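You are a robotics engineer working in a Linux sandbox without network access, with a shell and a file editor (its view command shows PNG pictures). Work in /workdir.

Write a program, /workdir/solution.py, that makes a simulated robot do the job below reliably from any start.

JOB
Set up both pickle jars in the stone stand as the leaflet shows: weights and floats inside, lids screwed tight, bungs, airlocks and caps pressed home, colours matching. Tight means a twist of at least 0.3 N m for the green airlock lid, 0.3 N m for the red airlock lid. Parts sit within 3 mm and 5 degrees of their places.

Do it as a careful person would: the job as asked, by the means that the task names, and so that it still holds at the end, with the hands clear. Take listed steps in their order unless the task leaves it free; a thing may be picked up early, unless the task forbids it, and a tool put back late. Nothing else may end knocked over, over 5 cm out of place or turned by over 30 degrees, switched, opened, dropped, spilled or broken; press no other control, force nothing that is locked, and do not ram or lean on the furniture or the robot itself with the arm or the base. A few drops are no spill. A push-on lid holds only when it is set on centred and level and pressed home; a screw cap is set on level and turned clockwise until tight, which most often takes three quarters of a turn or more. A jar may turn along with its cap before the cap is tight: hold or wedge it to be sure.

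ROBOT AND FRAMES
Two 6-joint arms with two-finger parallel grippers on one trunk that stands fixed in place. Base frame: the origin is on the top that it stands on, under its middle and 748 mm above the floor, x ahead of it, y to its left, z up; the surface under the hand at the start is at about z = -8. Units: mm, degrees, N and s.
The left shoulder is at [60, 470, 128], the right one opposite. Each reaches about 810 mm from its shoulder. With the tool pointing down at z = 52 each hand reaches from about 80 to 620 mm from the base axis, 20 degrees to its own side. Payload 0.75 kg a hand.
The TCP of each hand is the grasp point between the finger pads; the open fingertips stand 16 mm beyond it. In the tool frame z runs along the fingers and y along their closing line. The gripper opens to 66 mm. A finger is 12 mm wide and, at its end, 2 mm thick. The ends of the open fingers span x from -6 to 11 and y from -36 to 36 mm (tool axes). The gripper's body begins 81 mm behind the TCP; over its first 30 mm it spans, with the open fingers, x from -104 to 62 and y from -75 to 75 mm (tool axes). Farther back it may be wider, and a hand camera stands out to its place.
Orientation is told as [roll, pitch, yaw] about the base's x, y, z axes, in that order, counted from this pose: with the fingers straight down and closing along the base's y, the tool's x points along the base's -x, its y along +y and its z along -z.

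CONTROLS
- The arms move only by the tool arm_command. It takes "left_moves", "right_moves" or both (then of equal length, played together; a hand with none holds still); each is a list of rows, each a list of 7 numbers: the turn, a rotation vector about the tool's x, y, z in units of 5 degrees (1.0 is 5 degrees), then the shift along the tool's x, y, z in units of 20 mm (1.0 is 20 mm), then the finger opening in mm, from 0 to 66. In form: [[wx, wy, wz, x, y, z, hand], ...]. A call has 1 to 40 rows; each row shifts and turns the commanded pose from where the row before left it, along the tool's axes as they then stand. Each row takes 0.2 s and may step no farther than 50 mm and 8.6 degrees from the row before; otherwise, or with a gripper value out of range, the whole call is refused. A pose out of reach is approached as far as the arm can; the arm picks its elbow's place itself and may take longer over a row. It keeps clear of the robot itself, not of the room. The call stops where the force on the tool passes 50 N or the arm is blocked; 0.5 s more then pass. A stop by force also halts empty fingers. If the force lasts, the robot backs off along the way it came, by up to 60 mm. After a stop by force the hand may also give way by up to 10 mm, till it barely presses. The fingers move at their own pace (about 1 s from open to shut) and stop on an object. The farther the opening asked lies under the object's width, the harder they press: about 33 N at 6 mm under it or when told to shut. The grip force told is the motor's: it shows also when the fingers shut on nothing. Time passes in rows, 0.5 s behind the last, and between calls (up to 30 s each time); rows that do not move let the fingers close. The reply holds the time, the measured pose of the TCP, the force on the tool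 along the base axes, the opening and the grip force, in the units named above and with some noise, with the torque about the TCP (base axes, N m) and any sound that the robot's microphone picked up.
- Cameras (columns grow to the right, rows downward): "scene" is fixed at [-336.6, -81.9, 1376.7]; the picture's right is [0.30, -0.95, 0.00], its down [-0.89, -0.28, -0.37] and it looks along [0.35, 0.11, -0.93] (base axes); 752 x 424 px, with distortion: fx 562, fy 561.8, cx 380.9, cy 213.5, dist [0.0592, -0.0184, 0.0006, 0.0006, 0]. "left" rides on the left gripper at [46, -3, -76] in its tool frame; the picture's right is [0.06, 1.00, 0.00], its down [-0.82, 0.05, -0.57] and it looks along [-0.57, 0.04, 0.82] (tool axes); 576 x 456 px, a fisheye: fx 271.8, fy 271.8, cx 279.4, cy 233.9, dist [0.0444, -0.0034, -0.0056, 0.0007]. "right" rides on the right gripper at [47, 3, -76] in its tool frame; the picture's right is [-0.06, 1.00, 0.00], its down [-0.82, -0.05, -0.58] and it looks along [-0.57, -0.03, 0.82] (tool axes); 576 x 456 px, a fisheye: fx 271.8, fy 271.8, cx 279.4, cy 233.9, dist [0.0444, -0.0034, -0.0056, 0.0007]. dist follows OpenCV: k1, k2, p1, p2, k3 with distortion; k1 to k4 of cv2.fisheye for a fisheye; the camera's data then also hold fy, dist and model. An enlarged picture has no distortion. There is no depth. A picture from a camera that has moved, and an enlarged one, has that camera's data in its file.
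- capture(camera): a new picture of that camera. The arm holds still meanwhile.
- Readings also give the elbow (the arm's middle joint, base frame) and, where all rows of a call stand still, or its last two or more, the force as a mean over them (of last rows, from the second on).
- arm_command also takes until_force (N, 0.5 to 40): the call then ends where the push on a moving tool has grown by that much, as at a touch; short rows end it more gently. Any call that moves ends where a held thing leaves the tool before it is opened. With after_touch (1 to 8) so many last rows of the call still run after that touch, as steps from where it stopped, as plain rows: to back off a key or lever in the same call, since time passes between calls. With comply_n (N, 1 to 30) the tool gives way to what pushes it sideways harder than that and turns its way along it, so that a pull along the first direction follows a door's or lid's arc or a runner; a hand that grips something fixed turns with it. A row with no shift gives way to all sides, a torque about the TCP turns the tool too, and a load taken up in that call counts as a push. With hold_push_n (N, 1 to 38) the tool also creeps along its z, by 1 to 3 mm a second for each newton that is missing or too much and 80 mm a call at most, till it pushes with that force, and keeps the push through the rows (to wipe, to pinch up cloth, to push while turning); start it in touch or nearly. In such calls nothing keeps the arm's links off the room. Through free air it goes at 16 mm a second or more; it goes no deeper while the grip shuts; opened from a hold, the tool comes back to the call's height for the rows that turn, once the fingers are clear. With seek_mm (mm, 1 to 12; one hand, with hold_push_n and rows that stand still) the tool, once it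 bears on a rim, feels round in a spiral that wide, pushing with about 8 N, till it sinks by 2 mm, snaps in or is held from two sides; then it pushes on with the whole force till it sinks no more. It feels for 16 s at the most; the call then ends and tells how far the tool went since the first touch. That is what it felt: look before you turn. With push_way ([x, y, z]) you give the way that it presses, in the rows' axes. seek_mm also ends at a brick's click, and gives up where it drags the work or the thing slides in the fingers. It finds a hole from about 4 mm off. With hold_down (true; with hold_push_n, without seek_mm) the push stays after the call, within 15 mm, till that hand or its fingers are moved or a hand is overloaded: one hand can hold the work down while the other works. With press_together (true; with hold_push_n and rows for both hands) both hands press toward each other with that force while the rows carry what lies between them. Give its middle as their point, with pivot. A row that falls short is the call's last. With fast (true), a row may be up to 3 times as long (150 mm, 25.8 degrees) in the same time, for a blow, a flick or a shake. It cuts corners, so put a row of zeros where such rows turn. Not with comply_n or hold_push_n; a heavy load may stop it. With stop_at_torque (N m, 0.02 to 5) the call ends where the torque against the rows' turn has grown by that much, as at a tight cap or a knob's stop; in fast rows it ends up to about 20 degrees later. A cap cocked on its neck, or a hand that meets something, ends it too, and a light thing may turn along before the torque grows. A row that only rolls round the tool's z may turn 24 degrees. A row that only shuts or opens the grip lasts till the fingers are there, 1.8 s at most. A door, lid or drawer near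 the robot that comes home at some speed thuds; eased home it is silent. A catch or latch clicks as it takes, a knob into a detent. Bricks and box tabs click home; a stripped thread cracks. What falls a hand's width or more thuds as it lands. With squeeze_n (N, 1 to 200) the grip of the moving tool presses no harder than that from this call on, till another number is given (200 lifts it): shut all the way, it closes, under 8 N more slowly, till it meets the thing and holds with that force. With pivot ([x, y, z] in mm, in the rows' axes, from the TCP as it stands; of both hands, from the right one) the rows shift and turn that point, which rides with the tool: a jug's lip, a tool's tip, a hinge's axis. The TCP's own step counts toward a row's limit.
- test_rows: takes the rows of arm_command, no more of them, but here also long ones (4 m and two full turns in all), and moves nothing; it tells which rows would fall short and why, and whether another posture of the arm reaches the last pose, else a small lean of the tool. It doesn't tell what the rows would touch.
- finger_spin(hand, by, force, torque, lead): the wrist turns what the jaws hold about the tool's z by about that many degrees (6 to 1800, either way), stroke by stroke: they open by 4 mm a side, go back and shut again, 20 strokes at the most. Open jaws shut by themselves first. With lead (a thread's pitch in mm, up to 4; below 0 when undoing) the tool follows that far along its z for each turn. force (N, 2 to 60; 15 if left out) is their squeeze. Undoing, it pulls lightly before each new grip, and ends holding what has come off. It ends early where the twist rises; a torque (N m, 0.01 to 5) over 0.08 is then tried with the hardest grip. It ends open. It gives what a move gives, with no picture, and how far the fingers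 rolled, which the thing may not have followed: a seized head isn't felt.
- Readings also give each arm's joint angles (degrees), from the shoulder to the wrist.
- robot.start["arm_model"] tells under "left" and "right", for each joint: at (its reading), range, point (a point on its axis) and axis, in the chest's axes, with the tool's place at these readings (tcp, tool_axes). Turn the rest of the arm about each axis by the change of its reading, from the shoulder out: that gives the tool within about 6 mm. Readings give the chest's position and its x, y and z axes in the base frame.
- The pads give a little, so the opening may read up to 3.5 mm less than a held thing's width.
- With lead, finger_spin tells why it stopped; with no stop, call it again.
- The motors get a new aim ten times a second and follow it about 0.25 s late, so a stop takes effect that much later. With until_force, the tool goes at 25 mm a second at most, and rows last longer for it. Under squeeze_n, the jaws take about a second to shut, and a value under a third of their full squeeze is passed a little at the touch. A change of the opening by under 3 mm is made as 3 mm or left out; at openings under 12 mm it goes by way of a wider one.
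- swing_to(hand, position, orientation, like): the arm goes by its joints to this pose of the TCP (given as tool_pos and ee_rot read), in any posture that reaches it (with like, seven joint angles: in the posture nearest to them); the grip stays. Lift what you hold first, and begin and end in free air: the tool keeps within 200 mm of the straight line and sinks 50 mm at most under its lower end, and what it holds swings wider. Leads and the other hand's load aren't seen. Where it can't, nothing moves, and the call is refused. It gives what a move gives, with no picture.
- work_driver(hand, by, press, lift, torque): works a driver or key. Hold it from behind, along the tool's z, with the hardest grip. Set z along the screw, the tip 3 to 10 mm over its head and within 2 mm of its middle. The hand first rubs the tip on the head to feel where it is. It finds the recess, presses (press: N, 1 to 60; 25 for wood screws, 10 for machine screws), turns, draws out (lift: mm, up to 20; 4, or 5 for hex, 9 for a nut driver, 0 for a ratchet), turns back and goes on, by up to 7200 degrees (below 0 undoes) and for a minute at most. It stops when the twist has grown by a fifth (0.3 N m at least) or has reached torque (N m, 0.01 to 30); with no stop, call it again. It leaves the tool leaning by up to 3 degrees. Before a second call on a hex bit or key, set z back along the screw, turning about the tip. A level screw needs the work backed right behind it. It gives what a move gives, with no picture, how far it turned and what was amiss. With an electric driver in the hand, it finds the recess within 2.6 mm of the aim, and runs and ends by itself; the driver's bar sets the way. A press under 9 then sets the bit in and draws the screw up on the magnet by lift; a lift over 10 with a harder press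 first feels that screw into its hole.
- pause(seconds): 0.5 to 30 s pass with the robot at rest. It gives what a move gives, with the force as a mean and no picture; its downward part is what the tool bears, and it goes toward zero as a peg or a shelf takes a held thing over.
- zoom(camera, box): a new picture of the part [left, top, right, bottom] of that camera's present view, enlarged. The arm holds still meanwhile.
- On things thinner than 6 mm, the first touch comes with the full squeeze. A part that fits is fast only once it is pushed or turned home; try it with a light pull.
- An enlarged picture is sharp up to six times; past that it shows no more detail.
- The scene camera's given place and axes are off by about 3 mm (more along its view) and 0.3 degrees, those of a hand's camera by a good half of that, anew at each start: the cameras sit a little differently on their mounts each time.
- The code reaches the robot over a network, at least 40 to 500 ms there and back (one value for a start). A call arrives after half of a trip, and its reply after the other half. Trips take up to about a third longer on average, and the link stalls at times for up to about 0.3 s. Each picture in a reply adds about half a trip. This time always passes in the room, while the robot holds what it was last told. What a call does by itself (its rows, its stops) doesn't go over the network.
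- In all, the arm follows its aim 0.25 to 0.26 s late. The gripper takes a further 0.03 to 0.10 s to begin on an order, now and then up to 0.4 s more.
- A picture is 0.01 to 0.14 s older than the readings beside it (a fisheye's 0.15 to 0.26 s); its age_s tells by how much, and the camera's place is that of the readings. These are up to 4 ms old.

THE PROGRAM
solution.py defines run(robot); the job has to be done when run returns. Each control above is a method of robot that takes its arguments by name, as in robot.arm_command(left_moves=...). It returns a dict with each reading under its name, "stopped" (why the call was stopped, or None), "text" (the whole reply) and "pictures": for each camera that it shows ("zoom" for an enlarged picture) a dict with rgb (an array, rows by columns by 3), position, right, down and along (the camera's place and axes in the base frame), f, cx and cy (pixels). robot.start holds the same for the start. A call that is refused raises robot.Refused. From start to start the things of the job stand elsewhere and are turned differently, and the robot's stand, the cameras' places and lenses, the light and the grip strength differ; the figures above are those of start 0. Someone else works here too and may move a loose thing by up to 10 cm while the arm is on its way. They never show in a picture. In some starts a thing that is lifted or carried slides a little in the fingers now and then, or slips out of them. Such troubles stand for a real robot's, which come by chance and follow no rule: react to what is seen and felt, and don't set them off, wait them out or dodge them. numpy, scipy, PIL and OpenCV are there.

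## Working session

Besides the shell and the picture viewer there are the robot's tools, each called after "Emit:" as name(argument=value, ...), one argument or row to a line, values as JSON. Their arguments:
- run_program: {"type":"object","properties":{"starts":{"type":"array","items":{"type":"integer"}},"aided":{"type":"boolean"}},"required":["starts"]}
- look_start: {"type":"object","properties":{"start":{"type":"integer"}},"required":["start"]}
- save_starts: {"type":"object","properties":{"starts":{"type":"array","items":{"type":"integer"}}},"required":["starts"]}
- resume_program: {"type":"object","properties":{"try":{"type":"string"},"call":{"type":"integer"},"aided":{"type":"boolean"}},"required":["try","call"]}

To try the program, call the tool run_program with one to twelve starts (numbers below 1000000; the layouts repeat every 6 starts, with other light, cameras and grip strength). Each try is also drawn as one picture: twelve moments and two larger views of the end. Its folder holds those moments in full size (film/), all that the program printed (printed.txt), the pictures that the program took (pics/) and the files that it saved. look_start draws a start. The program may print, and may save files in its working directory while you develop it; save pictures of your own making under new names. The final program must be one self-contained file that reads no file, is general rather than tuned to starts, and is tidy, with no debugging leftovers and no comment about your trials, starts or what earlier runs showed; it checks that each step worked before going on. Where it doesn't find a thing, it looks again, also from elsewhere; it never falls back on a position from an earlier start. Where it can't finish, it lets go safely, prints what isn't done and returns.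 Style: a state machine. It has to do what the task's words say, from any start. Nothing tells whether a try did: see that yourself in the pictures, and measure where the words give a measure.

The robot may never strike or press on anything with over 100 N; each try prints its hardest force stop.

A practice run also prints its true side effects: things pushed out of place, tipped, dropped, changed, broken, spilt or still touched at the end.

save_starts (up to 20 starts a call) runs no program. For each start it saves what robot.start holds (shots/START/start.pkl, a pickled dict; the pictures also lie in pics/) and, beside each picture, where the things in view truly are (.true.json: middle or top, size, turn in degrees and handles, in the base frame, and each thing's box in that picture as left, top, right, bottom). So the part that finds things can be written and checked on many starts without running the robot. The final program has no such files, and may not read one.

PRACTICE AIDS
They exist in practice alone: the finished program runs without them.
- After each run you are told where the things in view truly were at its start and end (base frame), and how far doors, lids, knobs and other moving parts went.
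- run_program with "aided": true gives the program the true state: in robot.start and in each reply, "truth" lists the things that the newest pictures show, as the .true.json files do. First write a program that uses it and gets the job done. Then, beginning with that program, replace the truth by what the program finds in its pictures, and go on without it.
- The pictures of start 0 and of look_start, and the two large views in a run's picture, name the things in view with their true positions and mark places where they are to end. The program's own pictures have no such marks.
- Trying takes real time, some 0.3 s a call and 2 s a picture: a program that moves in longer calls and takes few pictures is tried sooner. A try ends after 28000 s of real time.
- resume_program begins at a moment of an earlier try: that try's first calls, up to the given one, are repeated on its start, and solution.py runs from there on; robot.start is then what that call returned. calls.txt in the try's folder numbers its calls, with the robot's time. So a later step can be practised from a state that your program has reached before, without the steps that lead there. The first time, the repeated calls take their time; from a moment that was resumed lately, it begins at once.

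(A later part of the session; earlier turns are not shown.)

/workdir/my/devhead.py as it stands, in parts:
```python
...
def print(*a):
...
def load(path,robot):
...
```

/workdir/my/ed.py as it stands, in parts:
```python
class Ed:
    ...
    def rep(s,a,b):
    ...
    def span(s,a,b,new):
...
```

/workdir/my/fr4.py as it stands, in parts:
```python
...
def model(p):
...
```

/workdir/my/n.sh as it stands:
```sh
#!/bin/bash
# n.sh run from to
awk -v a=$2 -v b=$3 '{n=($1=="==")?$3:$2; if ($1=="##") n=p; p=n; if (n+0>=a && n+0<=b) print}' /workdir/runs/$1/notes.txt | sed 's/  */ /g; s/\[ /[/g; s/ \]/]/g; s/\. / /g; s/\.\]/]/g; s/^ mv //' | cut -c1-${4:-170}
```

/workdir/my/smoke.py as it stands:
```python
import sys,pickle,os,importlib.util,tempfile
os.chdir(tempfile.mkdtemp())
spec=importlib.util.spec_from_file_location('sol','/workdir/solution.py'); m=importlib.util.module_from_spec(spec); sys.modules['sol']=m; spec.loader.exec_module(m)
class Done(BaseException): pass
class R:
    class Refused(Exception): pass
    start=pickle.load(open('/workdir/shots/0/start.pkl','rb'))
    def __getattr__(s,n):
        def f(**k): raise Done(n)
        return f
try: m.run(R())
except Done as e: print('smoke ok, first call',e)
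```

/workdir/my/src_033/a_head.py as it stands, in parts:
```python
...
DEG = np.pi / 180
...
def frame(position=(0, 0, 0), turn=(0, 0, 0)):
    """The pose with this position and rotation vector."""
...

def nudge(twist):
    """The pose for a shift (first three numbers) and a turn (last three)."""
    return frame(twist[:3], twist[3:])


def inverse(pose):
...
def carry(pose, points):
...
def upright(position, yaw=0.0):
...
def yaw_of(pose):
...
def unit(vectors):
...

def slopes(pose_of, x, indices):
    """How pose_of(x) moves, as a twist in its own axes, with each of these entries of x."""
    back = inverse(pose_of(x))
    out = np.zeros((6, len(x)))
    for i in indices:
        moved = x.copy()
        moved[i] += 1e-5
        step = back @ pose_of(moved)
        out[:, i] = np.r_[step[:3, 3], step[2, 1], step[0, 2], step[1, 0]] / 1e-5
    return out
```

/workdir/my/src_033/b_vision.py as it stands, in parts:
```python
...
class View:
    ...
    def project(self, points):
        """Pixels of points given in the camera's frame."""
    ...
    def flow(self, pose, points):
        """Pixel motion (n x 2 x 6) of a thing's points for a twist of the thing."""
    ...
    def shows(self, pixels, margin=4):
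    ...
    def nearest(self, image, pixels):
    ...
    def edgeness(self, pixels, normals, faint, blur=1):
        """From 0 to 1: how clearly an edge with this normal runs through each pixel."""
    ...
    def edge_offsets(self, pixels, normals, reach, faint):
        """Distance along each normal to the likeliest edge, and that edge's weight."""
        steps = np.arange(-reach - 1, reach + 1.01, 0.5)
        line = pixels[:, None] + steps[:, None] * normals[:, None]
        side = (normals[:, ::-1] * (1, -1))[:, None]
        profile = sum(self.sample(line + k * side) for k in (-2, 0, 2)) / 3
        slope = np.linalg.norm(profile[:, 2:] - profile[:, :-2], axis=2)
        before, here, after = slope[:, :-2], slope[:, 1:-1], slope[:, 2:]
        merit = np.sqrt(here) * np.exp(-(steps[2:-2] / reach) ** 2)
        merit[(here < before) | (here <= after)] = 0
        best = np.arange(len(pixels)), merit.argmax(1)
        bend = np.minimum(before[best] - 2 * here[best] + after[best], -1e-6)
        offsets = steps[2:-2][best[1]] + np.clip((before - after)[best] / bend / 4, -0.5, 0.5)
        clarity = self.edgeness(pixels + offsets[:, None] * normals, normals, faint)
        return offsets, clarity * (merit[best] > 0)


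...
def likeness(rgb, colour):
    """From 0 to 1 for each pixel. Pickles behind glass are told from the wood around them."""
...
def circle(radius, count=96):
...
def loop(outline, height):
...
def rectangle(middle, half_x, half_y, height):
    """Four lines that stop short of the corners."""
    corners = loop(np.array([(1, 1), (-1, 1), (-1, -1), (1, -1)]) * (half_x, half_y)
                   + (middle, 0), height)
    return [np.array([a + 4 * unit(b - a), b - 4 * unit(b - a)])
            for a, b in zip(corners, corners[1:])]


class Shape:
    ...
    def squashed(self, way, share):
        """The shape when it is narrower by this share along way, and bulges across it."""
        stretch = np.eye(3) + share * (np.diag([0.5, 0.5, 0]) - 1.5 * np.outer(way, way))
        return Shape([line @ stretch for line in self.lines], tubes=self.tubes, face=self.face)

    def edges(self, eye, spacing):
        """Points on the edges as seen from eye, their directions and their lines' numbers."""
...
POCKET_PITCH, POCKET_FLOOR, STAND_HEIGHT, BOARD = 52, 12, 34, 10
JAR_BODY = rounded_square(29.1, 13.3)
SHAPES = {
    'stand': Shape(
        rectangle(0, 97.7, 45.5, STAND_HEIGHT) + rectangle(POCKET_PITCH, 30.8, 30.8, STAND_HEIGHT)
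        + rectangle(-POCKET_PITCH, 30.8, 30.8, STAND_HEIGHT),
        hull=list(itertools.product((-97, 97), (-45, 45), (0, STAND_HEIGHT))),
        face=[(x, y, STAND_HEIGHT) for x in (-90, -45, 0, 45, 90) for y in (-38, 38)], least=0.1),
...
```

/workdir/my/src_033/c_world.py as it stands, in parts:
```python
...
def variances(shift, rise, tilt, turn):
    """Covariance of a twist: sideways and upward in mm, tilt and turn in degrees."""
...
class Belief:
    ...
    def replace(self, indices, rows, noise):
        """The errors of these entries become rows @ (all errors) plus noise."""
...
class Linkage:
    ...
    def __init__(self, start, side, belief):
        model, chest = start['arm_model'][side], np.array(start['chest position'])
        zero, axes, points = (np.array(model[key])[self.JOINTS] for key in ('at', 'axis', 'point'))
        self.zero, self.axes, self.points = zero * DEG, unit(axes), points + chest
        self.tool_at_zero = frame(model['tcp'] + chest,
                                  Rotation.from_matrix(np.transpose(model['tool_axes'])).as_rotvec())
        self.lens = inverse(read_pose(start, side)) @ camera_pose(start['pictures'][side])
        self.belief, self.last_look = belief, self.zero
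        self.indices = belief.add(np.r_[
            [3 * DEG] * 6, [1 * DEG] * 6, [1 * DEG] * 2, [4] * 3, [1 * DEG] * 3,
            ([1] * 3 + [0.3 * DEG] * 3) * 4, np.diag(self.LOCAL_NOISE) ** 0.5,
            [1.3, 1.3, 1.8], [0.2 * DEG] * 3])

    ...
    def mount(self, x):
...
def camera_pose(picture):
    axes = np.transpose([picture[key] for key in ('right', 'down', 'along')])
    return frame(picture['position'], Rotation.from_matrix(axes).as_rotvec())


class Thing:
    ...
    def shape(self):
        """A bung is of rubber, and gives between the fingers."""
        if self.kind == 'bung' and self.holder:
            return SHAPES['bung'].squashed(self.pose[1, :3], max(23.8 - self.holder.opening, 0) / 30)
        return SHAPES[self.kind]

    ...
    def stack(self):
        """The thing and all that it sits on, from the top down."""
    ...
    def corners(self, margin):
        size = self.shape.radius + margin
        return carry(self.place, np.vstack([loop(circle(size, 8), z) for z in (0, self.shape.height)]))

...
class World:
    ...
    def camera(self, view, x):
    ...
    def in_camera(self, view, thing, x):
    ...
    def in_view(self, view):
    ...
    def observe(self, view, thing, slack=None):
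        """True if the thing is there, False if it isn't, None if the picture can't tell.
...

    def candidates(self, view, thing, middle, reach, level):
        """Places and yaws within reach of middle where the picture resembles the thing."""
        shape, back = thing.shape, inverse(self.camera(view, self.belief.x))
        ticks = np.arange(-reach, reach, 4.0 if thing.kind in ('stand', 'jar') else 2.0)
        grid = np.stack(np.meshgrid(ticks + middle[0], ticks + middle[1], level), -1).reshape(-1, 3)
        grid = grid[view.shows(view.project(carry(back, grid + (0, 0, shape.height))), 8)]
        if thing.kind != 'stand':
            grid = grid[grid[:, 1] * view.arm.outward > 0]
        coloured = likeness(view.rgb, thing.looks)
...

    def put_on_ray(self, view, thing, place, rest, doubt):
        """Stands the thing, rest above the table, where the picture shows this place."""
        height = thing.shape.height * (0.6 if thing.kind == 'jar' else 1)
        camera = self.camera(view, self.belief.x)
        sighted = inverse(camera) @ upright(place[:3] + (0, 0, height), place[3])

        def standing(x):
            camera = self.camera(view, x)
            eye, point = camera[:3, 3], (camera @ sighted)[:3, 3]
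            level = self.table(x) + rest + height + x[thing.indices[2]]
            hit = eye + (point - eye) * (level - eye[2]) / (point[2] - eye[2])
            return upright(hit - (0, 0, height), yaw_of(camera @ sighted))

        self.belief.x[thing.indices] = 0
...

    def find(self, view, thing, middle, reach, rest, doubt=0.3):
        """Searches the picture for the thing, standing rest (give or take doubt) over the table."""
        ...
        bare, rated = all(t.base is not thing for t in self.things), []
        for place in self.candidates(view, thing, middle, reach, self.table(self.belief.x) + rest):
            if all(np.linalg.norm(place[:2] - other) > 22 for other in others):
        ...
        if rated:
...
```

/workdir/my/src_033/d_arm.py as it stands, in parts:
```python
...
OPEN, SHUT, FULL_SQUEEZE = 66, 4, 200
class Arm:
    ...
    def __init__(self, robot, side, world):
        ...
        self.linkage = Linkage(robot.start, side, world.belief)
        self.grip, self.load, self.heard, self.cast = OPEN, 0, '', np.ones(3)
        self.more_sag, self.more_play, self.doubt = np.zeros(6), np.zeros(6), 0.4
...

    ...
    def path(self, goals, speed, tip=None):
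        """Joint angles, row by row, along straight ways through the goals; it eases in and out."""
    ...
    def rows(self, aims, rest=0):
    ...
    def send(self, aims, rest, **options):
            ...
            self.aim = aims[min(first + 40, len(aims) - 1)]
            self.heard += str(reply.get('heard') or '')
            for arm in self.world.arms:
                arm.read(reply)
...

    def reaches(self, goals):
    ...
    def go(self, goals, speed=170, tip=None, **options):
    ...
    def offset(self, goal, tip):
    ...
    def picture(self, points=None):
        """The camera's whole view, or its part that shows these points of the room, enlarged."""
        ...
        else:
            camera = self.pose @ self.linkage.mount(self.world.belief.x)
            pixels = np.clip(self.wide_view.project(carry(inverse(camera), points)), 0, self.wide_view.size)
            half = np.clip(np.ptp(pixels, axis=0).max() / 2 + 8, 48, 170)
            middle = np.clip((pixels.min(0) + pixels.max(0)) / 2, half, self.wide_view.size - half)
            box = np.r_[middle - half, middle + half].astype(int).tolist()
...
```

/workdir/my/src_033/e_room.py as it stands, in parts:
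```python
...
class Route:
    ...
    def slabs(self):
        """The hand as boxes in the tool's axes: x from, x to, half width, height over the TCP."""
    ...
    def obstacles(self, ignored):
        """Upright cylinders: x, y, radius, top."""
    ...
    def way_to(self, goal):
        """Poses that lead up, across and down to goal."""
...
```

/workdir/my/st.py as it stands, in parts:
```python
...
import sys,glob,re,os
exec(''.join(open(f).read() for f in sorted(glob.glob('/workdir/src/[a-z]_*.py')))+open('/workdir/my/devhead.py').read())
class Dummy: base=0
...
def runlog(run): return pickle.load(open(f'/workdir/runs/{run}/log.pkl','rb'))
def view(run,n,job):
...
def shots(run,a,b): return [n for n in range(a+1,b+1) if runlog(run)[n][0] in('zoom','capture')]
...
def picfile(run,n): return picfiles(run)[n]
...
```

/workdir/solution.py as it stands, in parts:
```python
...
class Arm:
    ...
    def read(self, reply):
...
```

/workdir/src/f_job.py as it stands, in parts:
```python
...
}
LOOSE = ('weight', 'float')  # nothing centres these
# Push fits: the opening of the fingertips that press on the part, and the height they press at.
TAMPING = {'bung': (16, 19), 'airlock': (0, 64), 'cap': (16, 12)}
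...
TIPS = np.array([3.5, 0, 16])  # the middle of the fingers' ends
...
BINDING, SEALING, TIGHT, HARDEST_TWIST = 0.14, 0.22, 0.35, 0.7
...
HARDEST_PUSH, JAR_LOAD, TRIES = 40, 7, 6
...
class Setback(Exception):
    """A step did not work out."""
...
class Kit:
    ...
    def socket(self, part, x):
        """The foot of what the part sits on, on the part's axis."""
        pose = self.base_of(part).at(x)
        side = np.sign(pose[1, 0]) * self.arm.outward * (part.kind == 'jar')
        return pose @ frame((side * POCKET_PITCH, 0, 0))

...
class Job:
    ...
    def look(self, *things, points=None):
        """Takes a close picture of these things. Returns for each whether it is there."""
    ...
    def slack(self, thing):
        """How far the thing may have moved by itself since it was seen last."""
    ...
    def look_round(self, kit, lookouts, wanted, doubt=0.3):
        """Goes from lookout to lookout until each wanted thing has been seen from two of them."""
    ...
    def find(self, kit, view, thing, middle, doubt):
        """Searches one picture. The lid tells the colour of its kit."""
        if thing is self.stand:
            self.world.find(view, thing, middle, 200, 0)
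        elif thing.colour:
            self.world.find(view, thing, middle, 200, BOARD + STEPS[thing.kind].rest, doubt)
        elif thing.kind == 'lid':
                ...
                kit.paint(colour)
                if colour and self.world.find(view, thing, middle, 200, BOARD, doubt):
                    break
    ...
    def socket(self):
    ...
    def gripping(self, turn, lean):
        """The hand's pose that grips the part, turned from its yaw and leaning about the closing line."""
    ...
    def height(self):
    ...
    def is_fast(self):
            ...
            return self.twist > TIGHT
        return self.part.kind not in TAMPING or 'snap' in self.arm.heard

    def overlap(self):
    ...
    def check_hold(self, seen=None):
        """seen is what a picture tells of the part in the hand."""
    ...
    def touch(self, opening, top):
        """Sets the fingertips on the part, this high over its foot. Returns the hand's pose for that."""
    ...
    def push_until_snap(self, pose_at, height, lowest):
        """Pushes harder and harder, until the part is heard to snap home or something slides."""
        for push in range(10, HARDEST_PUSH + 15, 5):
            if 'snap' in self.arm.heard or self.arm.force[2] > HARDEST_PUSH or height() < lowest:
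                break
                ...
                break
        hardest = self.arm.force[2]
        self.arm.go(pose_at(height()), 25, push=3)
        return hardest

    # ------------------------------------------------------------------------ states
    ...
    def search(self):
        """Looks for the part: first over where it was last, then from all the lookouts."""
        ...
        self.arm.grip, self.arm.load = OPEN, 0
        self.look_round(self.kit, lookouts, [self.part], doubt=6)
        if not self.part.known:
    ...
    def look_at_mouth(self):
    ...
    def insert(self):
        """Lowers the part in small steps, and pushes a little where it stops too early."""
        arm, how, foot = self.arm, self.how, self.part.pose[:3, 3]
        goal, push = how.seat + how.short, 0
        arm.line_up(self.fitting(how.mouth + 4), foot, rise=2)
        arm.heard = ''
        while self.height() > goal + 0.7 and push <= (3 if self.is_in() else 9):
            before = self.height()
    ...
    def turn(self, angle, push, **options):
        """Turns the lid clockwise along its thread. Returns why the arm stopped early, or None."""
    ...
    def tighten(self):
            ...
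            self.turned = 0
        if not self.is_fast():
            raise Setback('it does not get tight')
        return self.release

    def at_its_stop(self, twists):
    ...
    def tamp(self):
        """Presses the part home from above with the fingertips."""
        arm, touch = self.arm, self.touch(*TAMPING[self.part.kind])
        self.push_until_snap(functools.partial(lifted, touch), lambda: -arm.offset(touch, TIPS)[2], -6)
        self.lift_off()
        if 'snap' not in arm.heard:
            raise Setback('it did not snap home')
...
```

```bash
cd /workdir; cat > /tmp/e.py <<'E'
import sys; sys.path.insert(0,'/workdir/my')
from ed import Ed
e=Ed('b_vision.py')
e.rep("(np.diag([0.5, 0.5, 0]) - 1.5 * np.outer(way, way))","(np.diag([0.1, 0.1, 0]) - 1.1 * np.outer(way, way))")
e.rep("and bulges across it","and bulges a little across it")
e=Ed('c_world.py')
e.rep("self.holder.opening, 0) / 30)","self.holder.opening, 0) / 25)")
e=Ed('d_arm.py')
e.rep("self.grip, self.load, self.heard, self.cast = OPEN, 0, '', np.ones(3)","""self.grip, self.load, self.cast = OPEN, 0, np.ones(3)
        self.snaps = 0  # push fits heard to snap home, less those heard to pop out again""")
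e.rep("""            self.heard += str(reply.get('heard') or '')
""","""            sounds = str(reply.get('heard'))
            self.snaps += sounds.count('snap') - sounds.count('pop')
""")
e=Ed('f_job.py')
e.rep("""        return self.part.kind not in TAMPING or 'snap' in self.arm.heard
""","""        fits = [part for part in (*self.kit.done, self.part) if part.kind in TAMPING]
        return self.part not in fits or self.arm.snaps >= len(fits)
""")
e.rep("if 'snap' in self.arm.heard or self.arm.force[2]","if self.is_fast() or self.arm.force[2]")
e.rep("""        hardest = self.arm.force[2]
        self.arm.go(pose_at(height()), 25, push=3)
        return hardest
""","""        self.arm.go(pose_at(height()), 25, push=5)
""")
e.rep("""        goal, push = how.seat + how.short, 0
""","""        goal, push, opening = how.seat + how.short, 0, arm.opening
""")
e.rep("""        arm.heard = ''
""","""        if abs(arm.opening - opening) > 1:
            self.check_hold(self.look_at_mouth()[1])
            return self.insert
""")
e.rep("if 'snap' not in arm.heard:","if not self.is_fast():")
E
python3 /tmp/e.py; grep -n heard src/*.py; python3 - <<'E'
import pickle,glob,collections
C=collections.Counter()
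for f in glob.glob('/workdir/runs/*/log.pkl'):
    try: L=pickle.load(open(f,'rb'))
    except Exception: continue
    for n,k,r in L:
        if r.get('heard'): C[n,repr(r['heard'])]+=1
print(C)
L=pickle.load(open('/workdir/runs/033_start60/log.pkl','rb')); print([l for l in L[338][2]['text'].split('\n') if 'pop' in l]); print(L[341][2].keys())
E
```

```text
src/d_arm.py:24:        self.snaps = 0  # push fits heard to snap home, less those heard to pop out again
src/d_arm.py:123:            sounds = str(reply.get('heard'))
src/f_job.py:267:        """Pushes harder and harder, until the part is heard to snap home or something slides."""
Counter({('arm_command', "'snap'"): 358, ('arm_command', "'pop'"): 1})
['heard: pop']
dict_keys(['stopped', 'text', '1.55 times; it has an f, cx and cy of its own', 'truth', 'pictures'])
```

```bash
cd /workdir; cat > my/snap.py <<'E'
import sys,re,numpy as np,collections
D=collections.defaultdict(list)
for run in sys.argv[1:]:
    F=[0]
    for l in open(run+'/notes.txt'):
        p=l.split()
        if l.startswith('=='):
            if p[3]=='release' and st=='press' and not sn: D['nosnap',kind].append(max(F))
            st,kind=p[3],p[5]; F=[0]; sn=False
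        elif p[:1]==['mv']:
            F.append(int(float(re.search(r'F \[(.*?)\]',l)[1].split()[2])))
            if 'snap' in l: D[st,kind].append(max(F)); sn=True
for k,v in sorted(D.items()): print(k,len(v),sorted(v)[:3],sorted(v)[-12:])
E
python3 my/snap.py runs/02[3-6]_start* runs/03[03]_start*; my/n.sh 033_start55 346 368 120
```

```text
('insert', 'airlock') 5 [4, 6, 15] [4, 6, 15, 16, 16]
('insert', 'bung') 3 [10, 11, 12] [10, 11, 12]
('nosnap', 'airlock') 9 [1, 5, 8] [1, 5, 8, 15, 21, 24, 25, 25, 26]
('nosnap', 'bung') 10 [6, 7, 9] [6, 7, 9, 13, 38, 40, 42, 44, 44, 44]
('nosnap', 'cap') 10 [20, 22, 22] [20, 22, 22, 23, 23, 23, 24, 24, 26, 28]
('press', 'airlock') 81 [8, 9, 10] [31, 31, 31, 31, 31, 31, 32, 32, 33, 34, 34, 38]
('press', 'bung') 81 [7, 10, 12] [30, 30, 30, 30, 30, 31, 32, 33, 34, 34, 36, 38]
('press', 'cap') 78 [11, 11, 11] [29, 30, 30, 31, 31, 31, 32, 34, 34, 35, 36, 39]
('tamp', 'airlock') 4 [26, 28, 28] [26, 28, 28, 30]
('tamp', 'bung') 6 [24, 26, 26] [24, 26, 26, 27, 30, 30]
('tamp', 'cap') 10 [23, 25, 28] [23, 25, 28, 29, 30, 30, 30, 31, 31, 32]
 look 346 bung:T 0.96/1.00 s0.5
== call 346 tamp red bung t 693.7
347 r 0 [180 -56.3 201] yaw 91 F [-1 -1 -6] T -0.06 op 16.3 [177 -57 152 -82 0] 
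348 r 3 [180.4 -53.6 195] yaw 91 F [-3 -11 -4] T 0.02 op 16.3 [177 -57 152 -82 0] 
349 r 2 [181.5 -53.8 185.5] yaw 90 F [4 11 3] T 0.01 op 16.3 [177 -57 152 -82 0] 
350 r 2 [181.6 -53.9 183] yaw 90 F [2 12 3] T -0.02 op 16.3 [177 -57 152 -82 0] 
351 r 3 [182.1 -52.9 177.2] yaw 91 F [2 4 14] T -0.01 op 16.3 [177 -57 152 -81 0] 
352 r 2 [182.1 -53.4 177.1] yaw 91 F [2 6 21] T 0.03 op 16.3 [177 -57 152 -82 0] 
353 r 2 [182.1 -54.6 177] yaw 90 F [4 12 26] T 0.00 op 16.3 [177 -59 152 -82 0] 
354 r 2 [182.1 -54.7 176.9] yaw 90 F [4 11 22] T 0.01 op 16.3 [177 -59 151 -82 0] snap 
355 r 1 [182 -55.1 176.3] yaw 91 F [1 2 12] T 0.03 op 16.5 [177 -59 151 -82 0] 
356 r 4 [181.3 -53.8 211.3] yaw 91 F [-3 -10 -5] T -0.02 op 16.3 [177 -58 151 -81 0] 
357 r 0 [181.6 -54.2 211.7] yaw 91 F [-1 -3 -3] T -0.01 op 37.4 [177 -58 151 -81 0] 
== call 357 check red bung t 715.3
 look 358 stand:T 0.99/0.34 s0.8
 look 359 bung:T 0.94/1.00 s1.6
== call 359 next_part red bung t 715.3
## placed red bung [0.1 0.1 2] tilt 0.2 setbacks 0
360 r 11 [170.9 -329.3 211.6] yaw 90 F [3 6 3] T 0.01 op 37.4 [177 -58 151 -81 0] 
== call 360 approach green airlock t 720.8
362 l 5 [130.9 294 147.8] yaw -91 F [1 1 4] T 0.00 op 52.6 [125 291 44 -87 0] 
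 look 363 airlock:T 0.96/1.00 s1.2
364 l 3 [133.3 293 106.1] yaw -90 F [1 -1 4] T 0.01 op 52.6 [125 291 44 -87 0] 
 look 365 airlock:T 0.93/1.00 s1.0
== call 365 pick green airlock t 726.7
366 l 2 [132.1 291 105.6] yaw -91 F [-1 4 -1] T -0.03 op 52.6 [125 291 44 -87 0] 
367 l 4 [133.7 288.3 78.2] yaw -91 F [-1 0 4] T -0.02 op 52.6 [125 291 44 -87 0] 
368 l 2 [132.9 289.6 74.4] yaw -91 F [1 0 3] T -0.07 op 52.6 [125 291 44 -87 0] 
```

```bash
cd /workdir; cat my/build.sh; my/build.sh; wc solution.py; awk 'length>100{c++} length>105{d++} END{print c,d}' solution.py; awk 'length>100{print FILENAME":"FNR": "$0}' src/*.py | cut -c5-; python3 -m pyflakes solution.py 2>&1 | head; python3 - <<'E'
import re,collections
s=open('/workdir/solution.py').read(); C=collections.Counter(re.findall(r'[A-Za-z_]\w*',s))
print([n for n in set(re.findall(r'def (\w+)',s)+re.findall(r'\b([A-Z_]{3,})\b',s)+re.findall(r'self\.(\w+)',s)) if C[n]<2])
E
```

```text
#!/bin/bash
# build.sh            -> final ;  build.sh devfile... -> dev build
cd /workdir
if [ $# = 0 ]; then cat src/[a-z]_*.py > solution.py; else cat src/[a-z]_*.py my/devhead.py "$@" > solution.py; fi
python3 -m py_compile solution.py && rm -rf __pycache__
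 1647  9133 77923 solution.py
36 8
b_vision.py:16:         """Takes the cast that a grey thing shows out of this and all later pictures of the camera."""
b_vision.py:185:             ends = (np.array([[low - margin], [high + margin]]) - points[:, 2]) / (rays[:, 2] + 1e-9)
b_vision.py:216:         [loop(circle(25.1), 132), loop(circle(21.9), 132), loop(JAR_BODY, 104.5), loop(JAR_BODY, 0)],
b_vision.py:282:         self.normals = unit(np.einsum('nij,nj->ni', self.flow[..., :3], self.ways))[:, ::-1] * (1, -1)
b_vision.py:312:         offsets, weights = self.view.edge_offsets(self.pixels, self.normals, reach, self.shape.faint)
c_world.py:50:                                   Rotation.from_matrix(np.transpose(model['tool_axes'])).as_rotvec())
c_world.py:139:             return SHAPES['bung'].squashed(self.pose[1, :3], max(23.8 - self.holder.opening, 0) / 25)
c_world.py:173:         return carry(self.place, np.vstack([loop(circle(size, 8), z) for z in (0, self.shape.height)]))
c_world.py:176:         """From now on the thing is at pose_of(state) from its holder or base, give or take noise."""
c_world.py:291:                 outline = carry(self.in_camera(view, other, self.belief.x), np.vstack(other.shape.lines))
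c_world.py:299:                 return view.project(carry(back, places[:, None] + carry(upright((0, 0, 0), yaw), local)))
c_world.py:306:                 score = view.edgeness(here, normals, shape.faint, 1 + (thing.kind == 'stand')).mean(1)
c_world.py:333:         self.belief.replace(thing.indices, np.zeros((6, len(self.belief.x))), np.eye(6) * doubt ** 2)
c_world.py:339:         others = [t.pose[:2, 3] for t in self.in_view(view) if thing not in t.stack and t.holder is None]
d_arm.py:51:         self.read(self.robot.swing_to(hand=self.side, position=aim[:3, 3].tolist(), orientation=angles.tolist(),
d_arm.py:63:         marks = np.cumsum([0] + [max(np.linalg.norm(way[:3]), np.linalg.norm(way[3:]) / DEG * 6, 1e-3)
d_arm.py:116:         return np.array([[*step[3:] / DEG / 5, *step[:3] / 20, self.grip] for step in steps]).tolist()
d_arm.py:121:             reply = self.robot.arm_command(**{self.side + '_moves': rows[first:first + 40]}, **options)
d_arm.py:178:             pixels = np.clip(self.wide_view.project(carry(inverse(camera), points)), 0, self.wide_view.size)
e_room.py:29:         obstacles, (back, front, half, height), slope = self.obstacles(ignored), self.slabs().T, pose[2, 0]
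e_room.py:32:         gaps = np.hypot(x - np.clip(x, back, front), y - np.clip(y, -half, half)) - obstacles[:, 2:3]
e_room.py:56:             if self.arm.reaches(self.way_to(frame(margin * np.r_[toward_shoulder, -0.5]) @ poses[k])):
f_job.py:136:             seen = {thing: self.world.observe(view, thing, self.slack(thing) if thing in wanted else None)
f_job.py:177:         """The hand's pose that grips the part, turned from its yaw and leaning about the closing line."""
f_job.py:248:         play = variances(1, 0.3, 0.3, 1.5) if self.part.kind == 'jar' else variances(0.3, 0.4, 0.4, 0)
f_job.py:252:         """Sets the fingertips on the part, this high over its foot. Returns the hand's pose for that."""
f_job.py:283:             wanted = [kit.parts[kind] for kind in ('lid', 'cap', 'bung', 'weight', 'float', 'airlock', 'jar')]
f_job.py:332:         options = list(itertools.product(range(0, 360, 90 if self.part.kind == 'jar' else 10), leans))
f_job.py:380:         mouth = carry(self.socket(), loop(circle(min(base.shape.radius, 36) + 6, 8), self.how.mouth))
f_job.py:438:         """Turns on in ever smaller steps as the twist grows. The push keeps the stand from turning."""
f_job.py:451:                 self.turn(10 if max(recent, self.twist) < BINDING else 2, min(13 + 4 * self.setbacks, 21))
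f_job.py:471:         poses = [self.gripping(a - yaw_of(self.part.pose), 0) for a in np.linspace(yaw_of(arm.pose), yaw, 12)]
f_job.py:493:         """A fingertip can stay caught in the lid's ribs: frees it in ways that the jar withstands."""
f_job.py:502:             stand_seen, seen = self.look(self.stand)[0] or stand_seen, self.look(self.part)[0] or seen
f_job.py:518:         self.push_until_snap(functools.partial(lifted, touch), lambda: -arm.offset(touch, TIPS)[2], -6)
f_job.py:571:         left = [str(part) for kit in self.kits for part in kit.parts.values() if part not in kit.done]
python3.13: No module named pyflakes
['__str__', 'BORDER_REPLICATE', 'INTER_CUBIC']
```

```bash
cd /workdir; cat > /tmp/a.py <<'E'
exec(open('/workdir/my/st.py').read())
ims=[]
for run in('033_start60','033_start65'):
  for n in shots(run,0,30)[:1]+[s for s in shots(run,0,30) if runlog(run)[s][1]['camera']=='right'][:1]:
    im=cv2.imread(picfile(run,n)); ims.append(cv2.resize(im,(400,400)))
cv2.imwrite('/tmp/m.png',np.vstack([np.hstack(ims[:2]),np.hstack(ims[2:])]))
E
python3 /tmp/a.py
```

```text
(no output)
```

View /tmp/m.png

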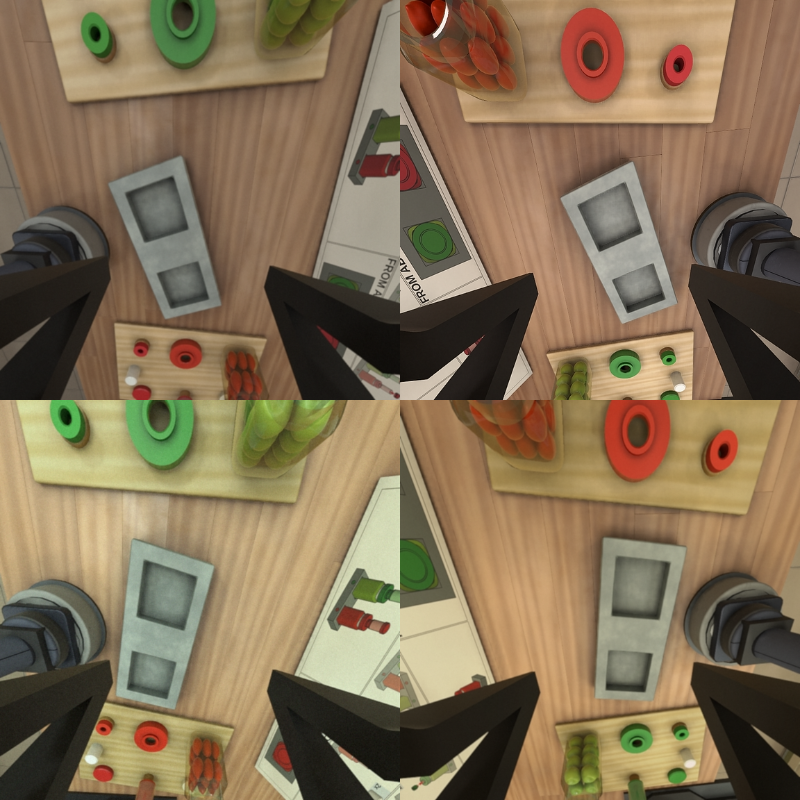

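```bash
cd /workdir; cat > /tmp/e.py <<'E'
import sys; sys.path.insert(0,'/workdir/my')
from ed import Ed
e=Ed('b_vision.py')
e.rep('"""Takes the cast that a grey thing shows out of this and all later pictures of the camera."""','"""Takes the cast that a grey thing shows out of this and the camera\'s later pictures."""')
e.rep('''            ends = (np.array([[low - margin], [high + margin]]) - points[:, 2]) / (rays[:, 2] + 1e-9)
            first, last = np.clip(np.sort(ends, axis=0), 0, 1)''','''            rises = np.array([[low - margin], [high + margin]]) - points[:, 2]
            first, last = np.clip(np.sort(rises / (rays[:, 2] + 1e-9), axis=0), 0, 1)''')
e.rep('''        [loop(circle(25.1), 132), loop(circle(21.9), 132), loop(JAR_BODY, 104.5), loop(JAR_BODY, 0)],
''','''        [loop(circle(r), 132) for r in (25.1, 21.9)] + [loop(JAR_BODY, z) for z in (104.5, 0)],
''')
e.rep('''        self.normals = unit(np.einsum('nij,nj->ni', self.flow[..., :3], self.ways))[:, ::-1] * (1, -1)''','''        self.normals = normal_to(np.einsum('nij,nj->ni', self.flow[..., :3], self.ways))''')
e.rep("side = (normals[:, ::-1] * (1, -1))[:, None]","side = normal_to(normals)[:, None]")
e.rep('''        offsets, weights = self.view.edge_offsets(self.pixels, self.normals, reach, self.shape.faint)''','''        offsets, weights = self.view.edge_offsets(self.pixels, self.normals, reach,
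                                                  self.shape.faint)''')
e=Ed('a_head.py')
e.rep('''def slopes(pose_of''','''def normal_to(ways):
    """Unit vectors at right angles to these ways in a picture."""
    return unit(ways)[..., ::-1] * (1, -1)


def slopes(pose_of''')
e.rep('''def nudge(twist):''','''def frame_with_axes(position, axes):
    return frame(position, Rotation.from_matrix(np.transpose(axes)).as_rotvec())


def nudge(twist):''')
e=Ed('c_world.py')
e.rep('''        self.tool_at_zero = frame(model['tcp'] + chest,
                                  Rotation.from_matrix(np.transpose(model['tool_axes'])).as_rotvec())''','''        self.tool_at_zero = frame_with_axes(model['tcp'] + chest, model['tool_axes'])''')
e.rep('''    axes = np.transpose([picture[key] for key in ('right', 'down', 'along')])
    return frame(picture['position'], Rotation.from_matrix(axes).as_rotvec())''','''    return frame_with_axes(picture['position'], [picture[k] for k in ('right', 'down', 'along')])''')
e.rep('''            return SHAPES['bung'].squashed(self.pose[1, :3], max(23.8 - self.holder.opening, 0) / 25)''','''            share = max(23.8 - self.holder.opening, 0) / 25
            return SHAPES['bung'].squashed(self.pose[1, :3], share)''')
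e.rep('''        size = self.shape.radius + margin
        return carry(self.place, np.vstack([loop(circle(size, 8), z) for z in (0, self.shape.height)]))''','''        outline = circle(self.shape.radius + margin, 8)
        return carry(self.place, np.vstack([loop(outline, z) for z in (0, self.shape.height)]))''')
e.rep('"""From now on the thing is at pose_of(state) from its holder or base, give or take noise."""','"""From now on it is at pose_of(state) from its holder or base, give or take noise."""')
e.span("    def candidates(self","    def put_on_ray(",'''    def free_colour(self, view, thing):
        """How like the thing's colour each pixel is, where no other known thing shows."""
        coloured = likeness(view.rgb, thing.looks)
        for other in self.in_view(view):
            if thing not in other.stack and other.kind != 'stand':
                pose = self.in_camera(view, other, self.belief.x)
                outline = carry(pose, np.vstack(other.shape.lines))
                if outline[:, 2].min() > 10:
                    cv2.fillConvexPoly(coloured, cv2.convexHull(np.int32(view.project(outline))), 0)
        return coloured

    def candidates(self, view, thing, middle, level):
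        """Places and yaws around middle where the picture resembles the thing."""
        shape, back = thing.shape, inverse(self.camera(view, self.belief.x))
        is_stand, is_jar = thing.kind == 'stand', thing.kind == 'jar'

        def pixels(places, local, yaw):
            local = carry(upright((0, 0, 0), yaw), local)
            return view.project(carry(back, places[:, None] + local))

        ticks = np.arange(-200, 200, 4.0 if is_stand or is_jar else 2.0)
        grid = np.stack(np.meshgrid(ticks + middle[0], ticks + middle[1], level), -1).reshape(-1, 3)
        grid = grid[view.shows(view.project(carry(back, grid + (0, 0, shape.height))), 8)]
        if not is_stand:
            grid = grid[grid[:, 1] * view.arm.outward > 0]
        coloured, found = self.free_colour(view, thing), []
        points, ways, _ = shape.edges(np.array([0, 0, 300.0]), shape.radius / 4)
        top = points[:, 2] > shape.height - 6
        for yaw in range(0, 180, 5) if is_stand else [0]:
            share = view.nearest(coloured, pixels(grid, shape.face, yaw)).mean(1)
            likely = share > (0.25 if is_jar else 0.6)
            places, score = grid[likely], share[likely]
            if not is_jar:
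                here = pixels(places, points[top], yaw)
                normals = normal_to(pixels(places, (points + ways)[top], yaw) - here)
                score = view.edgeness(here, normals, shape.faint, 1 + is_stand).mean(1)
            found.append(np.c_[places, np.full(len(places), yaw), score])
        found, chosen = np.vstack(found), []
        while len(found) and len(chosen) < 7:
            best = found[found[:, 4].argmax()]
            near = np.linalg.norm(found[:, :2] - best[:2], axis=1) < min(shape.radius, 25)
            if is_jar:
                best = found[near & (found[:, 4] > 0.9 * best[4])].mean(0)
            chosen += [best[:4] + (0, 0, 0, yaw) for yaw in (range(-30, 50, 15) if is_jar else [0])]
            found = found[~near]
        return chosen

''')
e.rep('''        self.belief.replace(thing.indices, np.zeros((6, len(self.belief.x))), np.eye(6) * doubt ** 2)''','''        unrelated = np.zeros((6, len(self.belief.x)))
        self.belief.replace(thing.indices, unrelated, np.eye(6) * doubt ** 2)''')
e.rep("def find(self, view, thing, middle, reach, rest, doubt=0.3):","def find(self, view, thing, middle, rest, doubt=0.3):")
e.rep('''        others = [t.pose[:2, 3] for t in self.in_view(view) if thing not in t.stack and t.holder is None]''','''        others = [t.pose[:2, 3] for t in self.in_view(view)
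                  if thing not in t.stack and t.holder is None]''')
e.rep("self.candidates(view, thing, middle, reach, self","self.candidates(view, thing, middle, self")
e=Ed('d_arm.py')
e.rep('''        self.read(self.robot.swing_to(hand=self.side, position=aim[:3, 3].tolist(), orientation=angles.tolist(),
''','''        self.read(self.robot.swing_to(hand=self.side, position=aim[:3, 3].tolist(),
                                      orientation=angles.tolist(),
''')
e.rep('''        marks = np.cumsum([0] + [max(np.linalg.norm(way[:3]), np.linalg.norm(way[3:]) / DEG * 6, 1e-3)
                                 for way in ways])''','''        sizes = np.linalg.norm(np.reshape(ways, (-1, 2, 3)), axis=2) * (1, 6 / DEG)
        marks = np.r_[0, np.maximum(sizes.max(1), 1e-3).cumsum()]''')
e.rep('''        return np.array([[*step[3:] / DEG / 5, *step[:3] / 20, self.grip] for step in steps]).tolist()''','''        return [np.r_[step[3:] / DEG / 5, step[:3] / 20, self.grip].tolist() for step in steps]''')
e.rep('''            reply = self.robot.arm_command(**{self.side + '_moves': rows[first:first + 40]}, **options)''','''            moves = {self.side + '_moves': rows[first:first + 40]}
            reply = self.robot.arm_command(**moves, **options)''')
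e.rep('''            camera = self.pose @ self.linkage.mount(self.world.belief.x)
            pixels = np.clip(self.wide_view.project(carry(inverse(camera), points)), 0, self.wide_view.size)
''','''            camera, size = self.pose @ self.linkage.mount(self.world.belief.x), self.wide_view.size
            pixels = np.clip(self.wide_view.project(carry(inverse(camera), points)), 0, size)
''')
e.rep("half, self.wide_view.size - half)","half, size - half)")
e=Ed('e_room.py')
e.rep('''        obstacles, (back, front, half, height), slope = self.obstacles(ignored), self.slabs().T, pose[2, 0]
''','''        obstacles, slope = self.obstacles(ignored), pose[2, 0]
        back, front, half, height = self.slabs().T
''')
e.rep('''        gaps = np.hypot(x - np.clip(x, back, front), y - np.clip(y, -half, half)) - obstacles[:, 2:3]
        return gaps, obstacles[:, 3:] - height - np.minimum(slope * back, slope * front)''','''        to_axis = np.hypot(x - np.clip(x, back, front), y - np.clip(y, -half, half))
        radius, top = obstacles[:, 2:].T[..., None]
        return to_axis - radius, top - height - np.minimum(slope * back, slope * front)''')
e.rep('''            if self.arm.reaches(self.way_to(frame(margin * np.r_[toward_shoulder, -0.5]) @ poses[k])):''','''            harder = frame(margin * np.r_[toward_shoulder, -0.5]) @ poses[k]
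            if self.arm.reaches(self.way_to(harder)):''')
e=Ed('f_job.py')
e.rep("middle, 200, 0)","middle, 0)"); e.rep("middle, 200, BOARD + ","middle, BOARD + "); e.rep("middle, 200, BOARD, ","middle, BOARD, ")
e.rep('''            seen = {thing: self.world.observe(view, thing, self.slack(thing) if thing in wanted else None)
''','''            slacks = {thing: self.slack(thing) for thing in wanted}
            seen = {thing: self.world.observe(view, thing, slacks.get(thing))
''')
e.rep('''"""The hand's pose that grips the part, turned from its yaw and leaning about the closing line."""''','''"""The hand's pose that grips the part; it leans about the fingers' closing line."""''')
e.rep('''        play = variances(1, 0.3, 0.3, 1.5) if self.part.kind == 'jar' else variances(0.3, 0.4, 0.4, 0)
''','''        play = variances(1, 0.3, 0.3, 1.5) if base is self.stand else variances(0.3, 0.4, 0.4, 0)
''')
e.rep('''this high over its foot. Returns the hand's pose for that."""''','''this high over its foot. Returns that pose."""''')
e.rep('''            wanted = [kit.parts[kind] for kind in ('lid', 'cap', 'bung', 'weight', 'float', 'airlock', 'jar')]
            self.look_round(kit, kit.lookouts, [self.stand, *wanted])''','''            plainest_first = ('lid', 'cap', 'bung', 'weight', 'float', 'airlock', 'jar')
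            self.look_round(kit, kit.lookouts, [self.stand, *map(kit.parts.get, plainest_first)])''')
e.rep('''        options = list(itertools.product(range(0, 360, 90 if self.part.kind == 'jar' else 10), leans))''','''        turns = range(0, 360, 90 if self.part.kind == 'jar' else 10)
        options = list(itertools.product(turns, leans))''')
e.rep('''        mouth = carry(self.socket(), loop(circle(min(base.shape.radius, 36) + 6, 8), self.how.mouth))
        return self.look(base, self.part, points=np.vstack([mouth, self.part.corners(4)]))''','''        mouth = loop(circle(min(base.shape.radius, 36) + 6, 8), self.how.mouth)
        points = np.vstack([carry(self.socket(), mouth), self.part.corners(4)])
        return self.look(base, self.part, points=points)''')
e.rep('''"""Turns on in ever smaller steps as the twist grows. The push keeps the stand from turning."""''','''"""Turns on in ever smaller steps as the twist grows. The push keeps the stand still."""''')
e.rep('''                self.turn(10 if max(recent, self.twist) < BINDING else 2, min(13 + 4 * self.setbacks, 21))''','''                step = 10 if max(recent, self.twist) < BINDING else 2
                self.turn(step, min(13 + 4 * self.setbacks, 21))''')
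e.rep('''        poses = [self.gripping(a - yaw_of(self.part.pose), 0) for a in np.linspace(yaw_of(arm.pose), yaw, 12)]''','''        turns = np.linspace(yaw_of(arm.pose), yaw, 12) - yaw_of(self.part.pose)
        poses = [self.gripping(turn, 0) for turn in turns]''')
e.rep('''"""A fingertip can stay caught in the lid's ribs: frees it in ways that the jar withstands."""''','''"""Frees a fingertip that is caught in the lid's ribs, without lifting the jar."""''')
e.rep('''            stand_seen, seen = self.look(self.stand)[0] or stand_seen, self.look(self.part)[0] or seen''','''            stand_seen = self.look(self.stand)[0] or stand_seen
            seen = self.look(self.part)[0] or seen''')
e.rep('''        arm, touch = self.arm, self.touch(*TAMPING[self.part.kind])
        self.push_until_snap(functools.partial(lifted, touch), lambda: -arm.offset(touch, TIPS)[2], -6)''','''        touch = self.touch(*TAMPING[self.part.kind])
        self.push_until_snap(functools.partial(lifted, touch),
                             lambda: -self.arm.offset(touch, TIPS)[2], -6)''')
e.rep('''        left = [str(part) for kit in self.kits for part in kit.parts.values() if part not in kit.done]''','''        left = [str(part) for kit in self.kits
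                for part in kit.parts.values() if part not in kit.done]''')
e.rep('''        side = np.sign(pose[1, 0]) * self.arm.outward * (part.kind == 'jar')
''','''        side = np.sign(pose[1, 0]) * POCKETS[part.colour] * (part.kind == 'jar')
''')
e.rep("LOOSE = ('weight'","POCKETS = {'green': 1, 'red': -1}  # the leaflet has green on the left and red on the right\nLOOSE = ('weight'")
e.rep('''            raise Setback('it does not get tight')
''','''            raise Setback('it does not get tight')
        print(f'{self.part}: tight at {self.twist:.2f} N m')
''')
E
python3 /tmp/e.py; awk 'length>100{print FILENAME":"FNR": "$0}' src/*.py; grep -n "find(" my/t2.py | head -3; sed -n 58,170p src/f_job.py
```

```text
22:                if not t.known: w.find(v,t,mid,200,0 if t is stand else BOARD+REST.get(t.kind,0))
32:                r=w.find(v,t,mid,200,BOARD+REST.get(t.kind,0))
        """The foot of what the part sits on, on the part's axis."""
        pose = self.base_of(part).at(x)
        side = np.sign(pose[1, 0]) * POCKETS[part.colour] * (part.kind == 'jar')
        return pose @ frame((side * POCKET_PITCH, 0, 0))

    def travel(self, goal):
        self.arm.restate_aim()
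        if self.arm.go(self.route.way_to(goal), rest=3):
            raise Setback('the hand was stopped on its way')

    def go_over(self, x, y, z):
        self.travel(pointing_down((x, y, z), -90 * self.arm.outward))

    def park(self):
        self.go_over(170, 330 * self.arm.outward, max(self.arm.pose[2, 3], 200))


class Job:
    """The state machine: each state does one step and returns the state that comes next."""

    def __init__(self, robot):
        self.robot, self.world = robot, World()
        self.stand = self.world.new('stand')
        self.kits = [Kit(Arm(robot, side, self.world), self.stand) for side in ('left', 'right')]
        self.plan = [(kit, kind) for kind in STEPS for kit in self.kits]
        self.kit = self.arm = self.part = self.how = None
        self.source = None  # the arm's joint angles where it took the part
        self.grasp = 0.0, 0.0  # the hand's yaw on the part, and its lean
        self.spin = 0.0  # the part's yaw on its base
        self.turned = self.twist = 0.0  # how far and how hard the lid has been turned
        self.setbacks, self.lost = 0, False

    def run(self):
        state = self.survey
        while state is not None:
            state = self.advance(state)

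    def advance(self, state):
        try:
            return state()
        except (Setback, self.robot.Refused) as trouble:
            print(f'{self.part or "survey"}: {trouble}')
            self.setbacks, self.lost = self.setbacks + 1, isinstance(trouble, Lost)
            if self.setbacks > TRIES + 1 or self.part is None:
                return self.report
            return self.recover if self.setbacks < TRIES else self.give_up

    # ------------------------------------------------------------------------ looking

    def look(self, *things, points=None):
        """Takes a close picture of these things. Returns for each whether it is there."""
        if points is None:
            points = np.vstack([thing.corners(10) for thing in things])
        view = self.arm.picture(None if self.part.holder and self.part.kind == 'jar' else points)
        seen = [self.world.observe(view, thing, self.slack(thing)) for thing in things]
        for other in self.world.landmarks(view):
            if other not in things:
                self.world.observe(view, other)
        return seen

    def slack(self, thing):
        """How far the thing may have moved by itself since it was seen last."""
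        if self.stand in thing.stack:
            return variances(4, 0, 0, 4)
        if thing.holder:
            closing_line, pads = thing.pose[1, :3], carry(inverse(thing.pose), PADS)
            swing = 8 * DEG * np.r_[np.cross(pads, closing_line), closing_line]
            return variances(2.5, 4, 1.5, 3) + np.outer(swing, swing)
        if thing is self.part:
            return variances(4, 3, 7 if self.setbacks and thing.kind in TAMPING else 1.5, 4)
        return variances(3, 1, 2 * (thing.kind == 'airlock'), 6)

    def look_round(self, kit, lookouts, wanted, doubt=0.3):
        """Goes from lookout to lookout until each wanted thing has been seen from two of them."""
        sure = set()
        for x, y, z in lookouts:
            kit.go_over(x, y, z)
            view = kit.arm.picture(np.array(list(itertools.product((x - 140, x + 140),
                                                                   (y - 140, y + 140), (0, 60)))))
            slacks = {thing: self.slack(thing) for thing in wanted}
            seen = {thing: self.world.observe(view, thing, slacks.get(thing))
                    for thing in self.world.landmarks(view)}
            sure.update(filter(seen.get, seen))
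            for thing in wanted:
                if not thing.known or (seen.get(thing) is False and thing not in sure):
                    thing.anchor = None
                    self.find(kit, view, thing, (x, y), doubt)
            if sure.issuperset(wanted):
                return

    def find(self, kit, view, thing, middle, doubt):
        """Searches one picture. The lid tells the colour of its kit."""
        if thing is self.stand:
            self.world.find(view, thing, middle, 0)
        elif thing.colour:
            self.world.find(view, thing, middle, BOARD + STEPS[thing.kind].rest, doubt)
        elif thing.kind == 'lid':
            for colour in ('green', 'red', None):
                kit.paint(colour)
                if colour and self.world.find(view, thing, middle, BOARD, doubt):
                    break

    def find_stand(self, kit):
        """An empty hand looks for the stand anew; what is set up in it has gone along with it."""
        old = self.stand.pose
        self.stand.anchor = None
        self.look_round(kit, sorted(kit.lookouts, key=lambda at: abs(at[1]))[:4], [self.stand])
        if not self.stand.known:
            self.stand.define(lambda x: old, variances(4, 2, 0.3, 3))
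        kit.park()

    # ------------------------------------------------------------------------ the part at hand
```

```bash
cd /workdir; cat > /tmp/e.py <<'E'
import sys; sys.path.insert(0,'/workdir/my')
from ed import Ed
e=Ed('f_job.py')
e.rep('''            if self.setbacks > TRIES + 1 or self.part is None:
                return self.report
''','''            if self.setbacks > TRIES + 1:
                return self.report
            if state in (self.survey, self.next_part):
                return state
''')
e.rep('''        self.look_round(self.kit, lookouts, [self.part], doubt=6)''','''        wanted = [self.part] if self.part.colour else [self.kit.parts['lid'], self.part]
        self.look_round(self.kit, lookouts, wanted, doubt=6)''')
E
python3 /tmp/e.py; sed -i 's/mid,200,/mid,/' my/t2.py; my/build.sh my/full.py; python3 my/smoke.py; rm -rf __pycache__; cp -r src my/src_034
```

```text
smoke ok, first call arm_command
```

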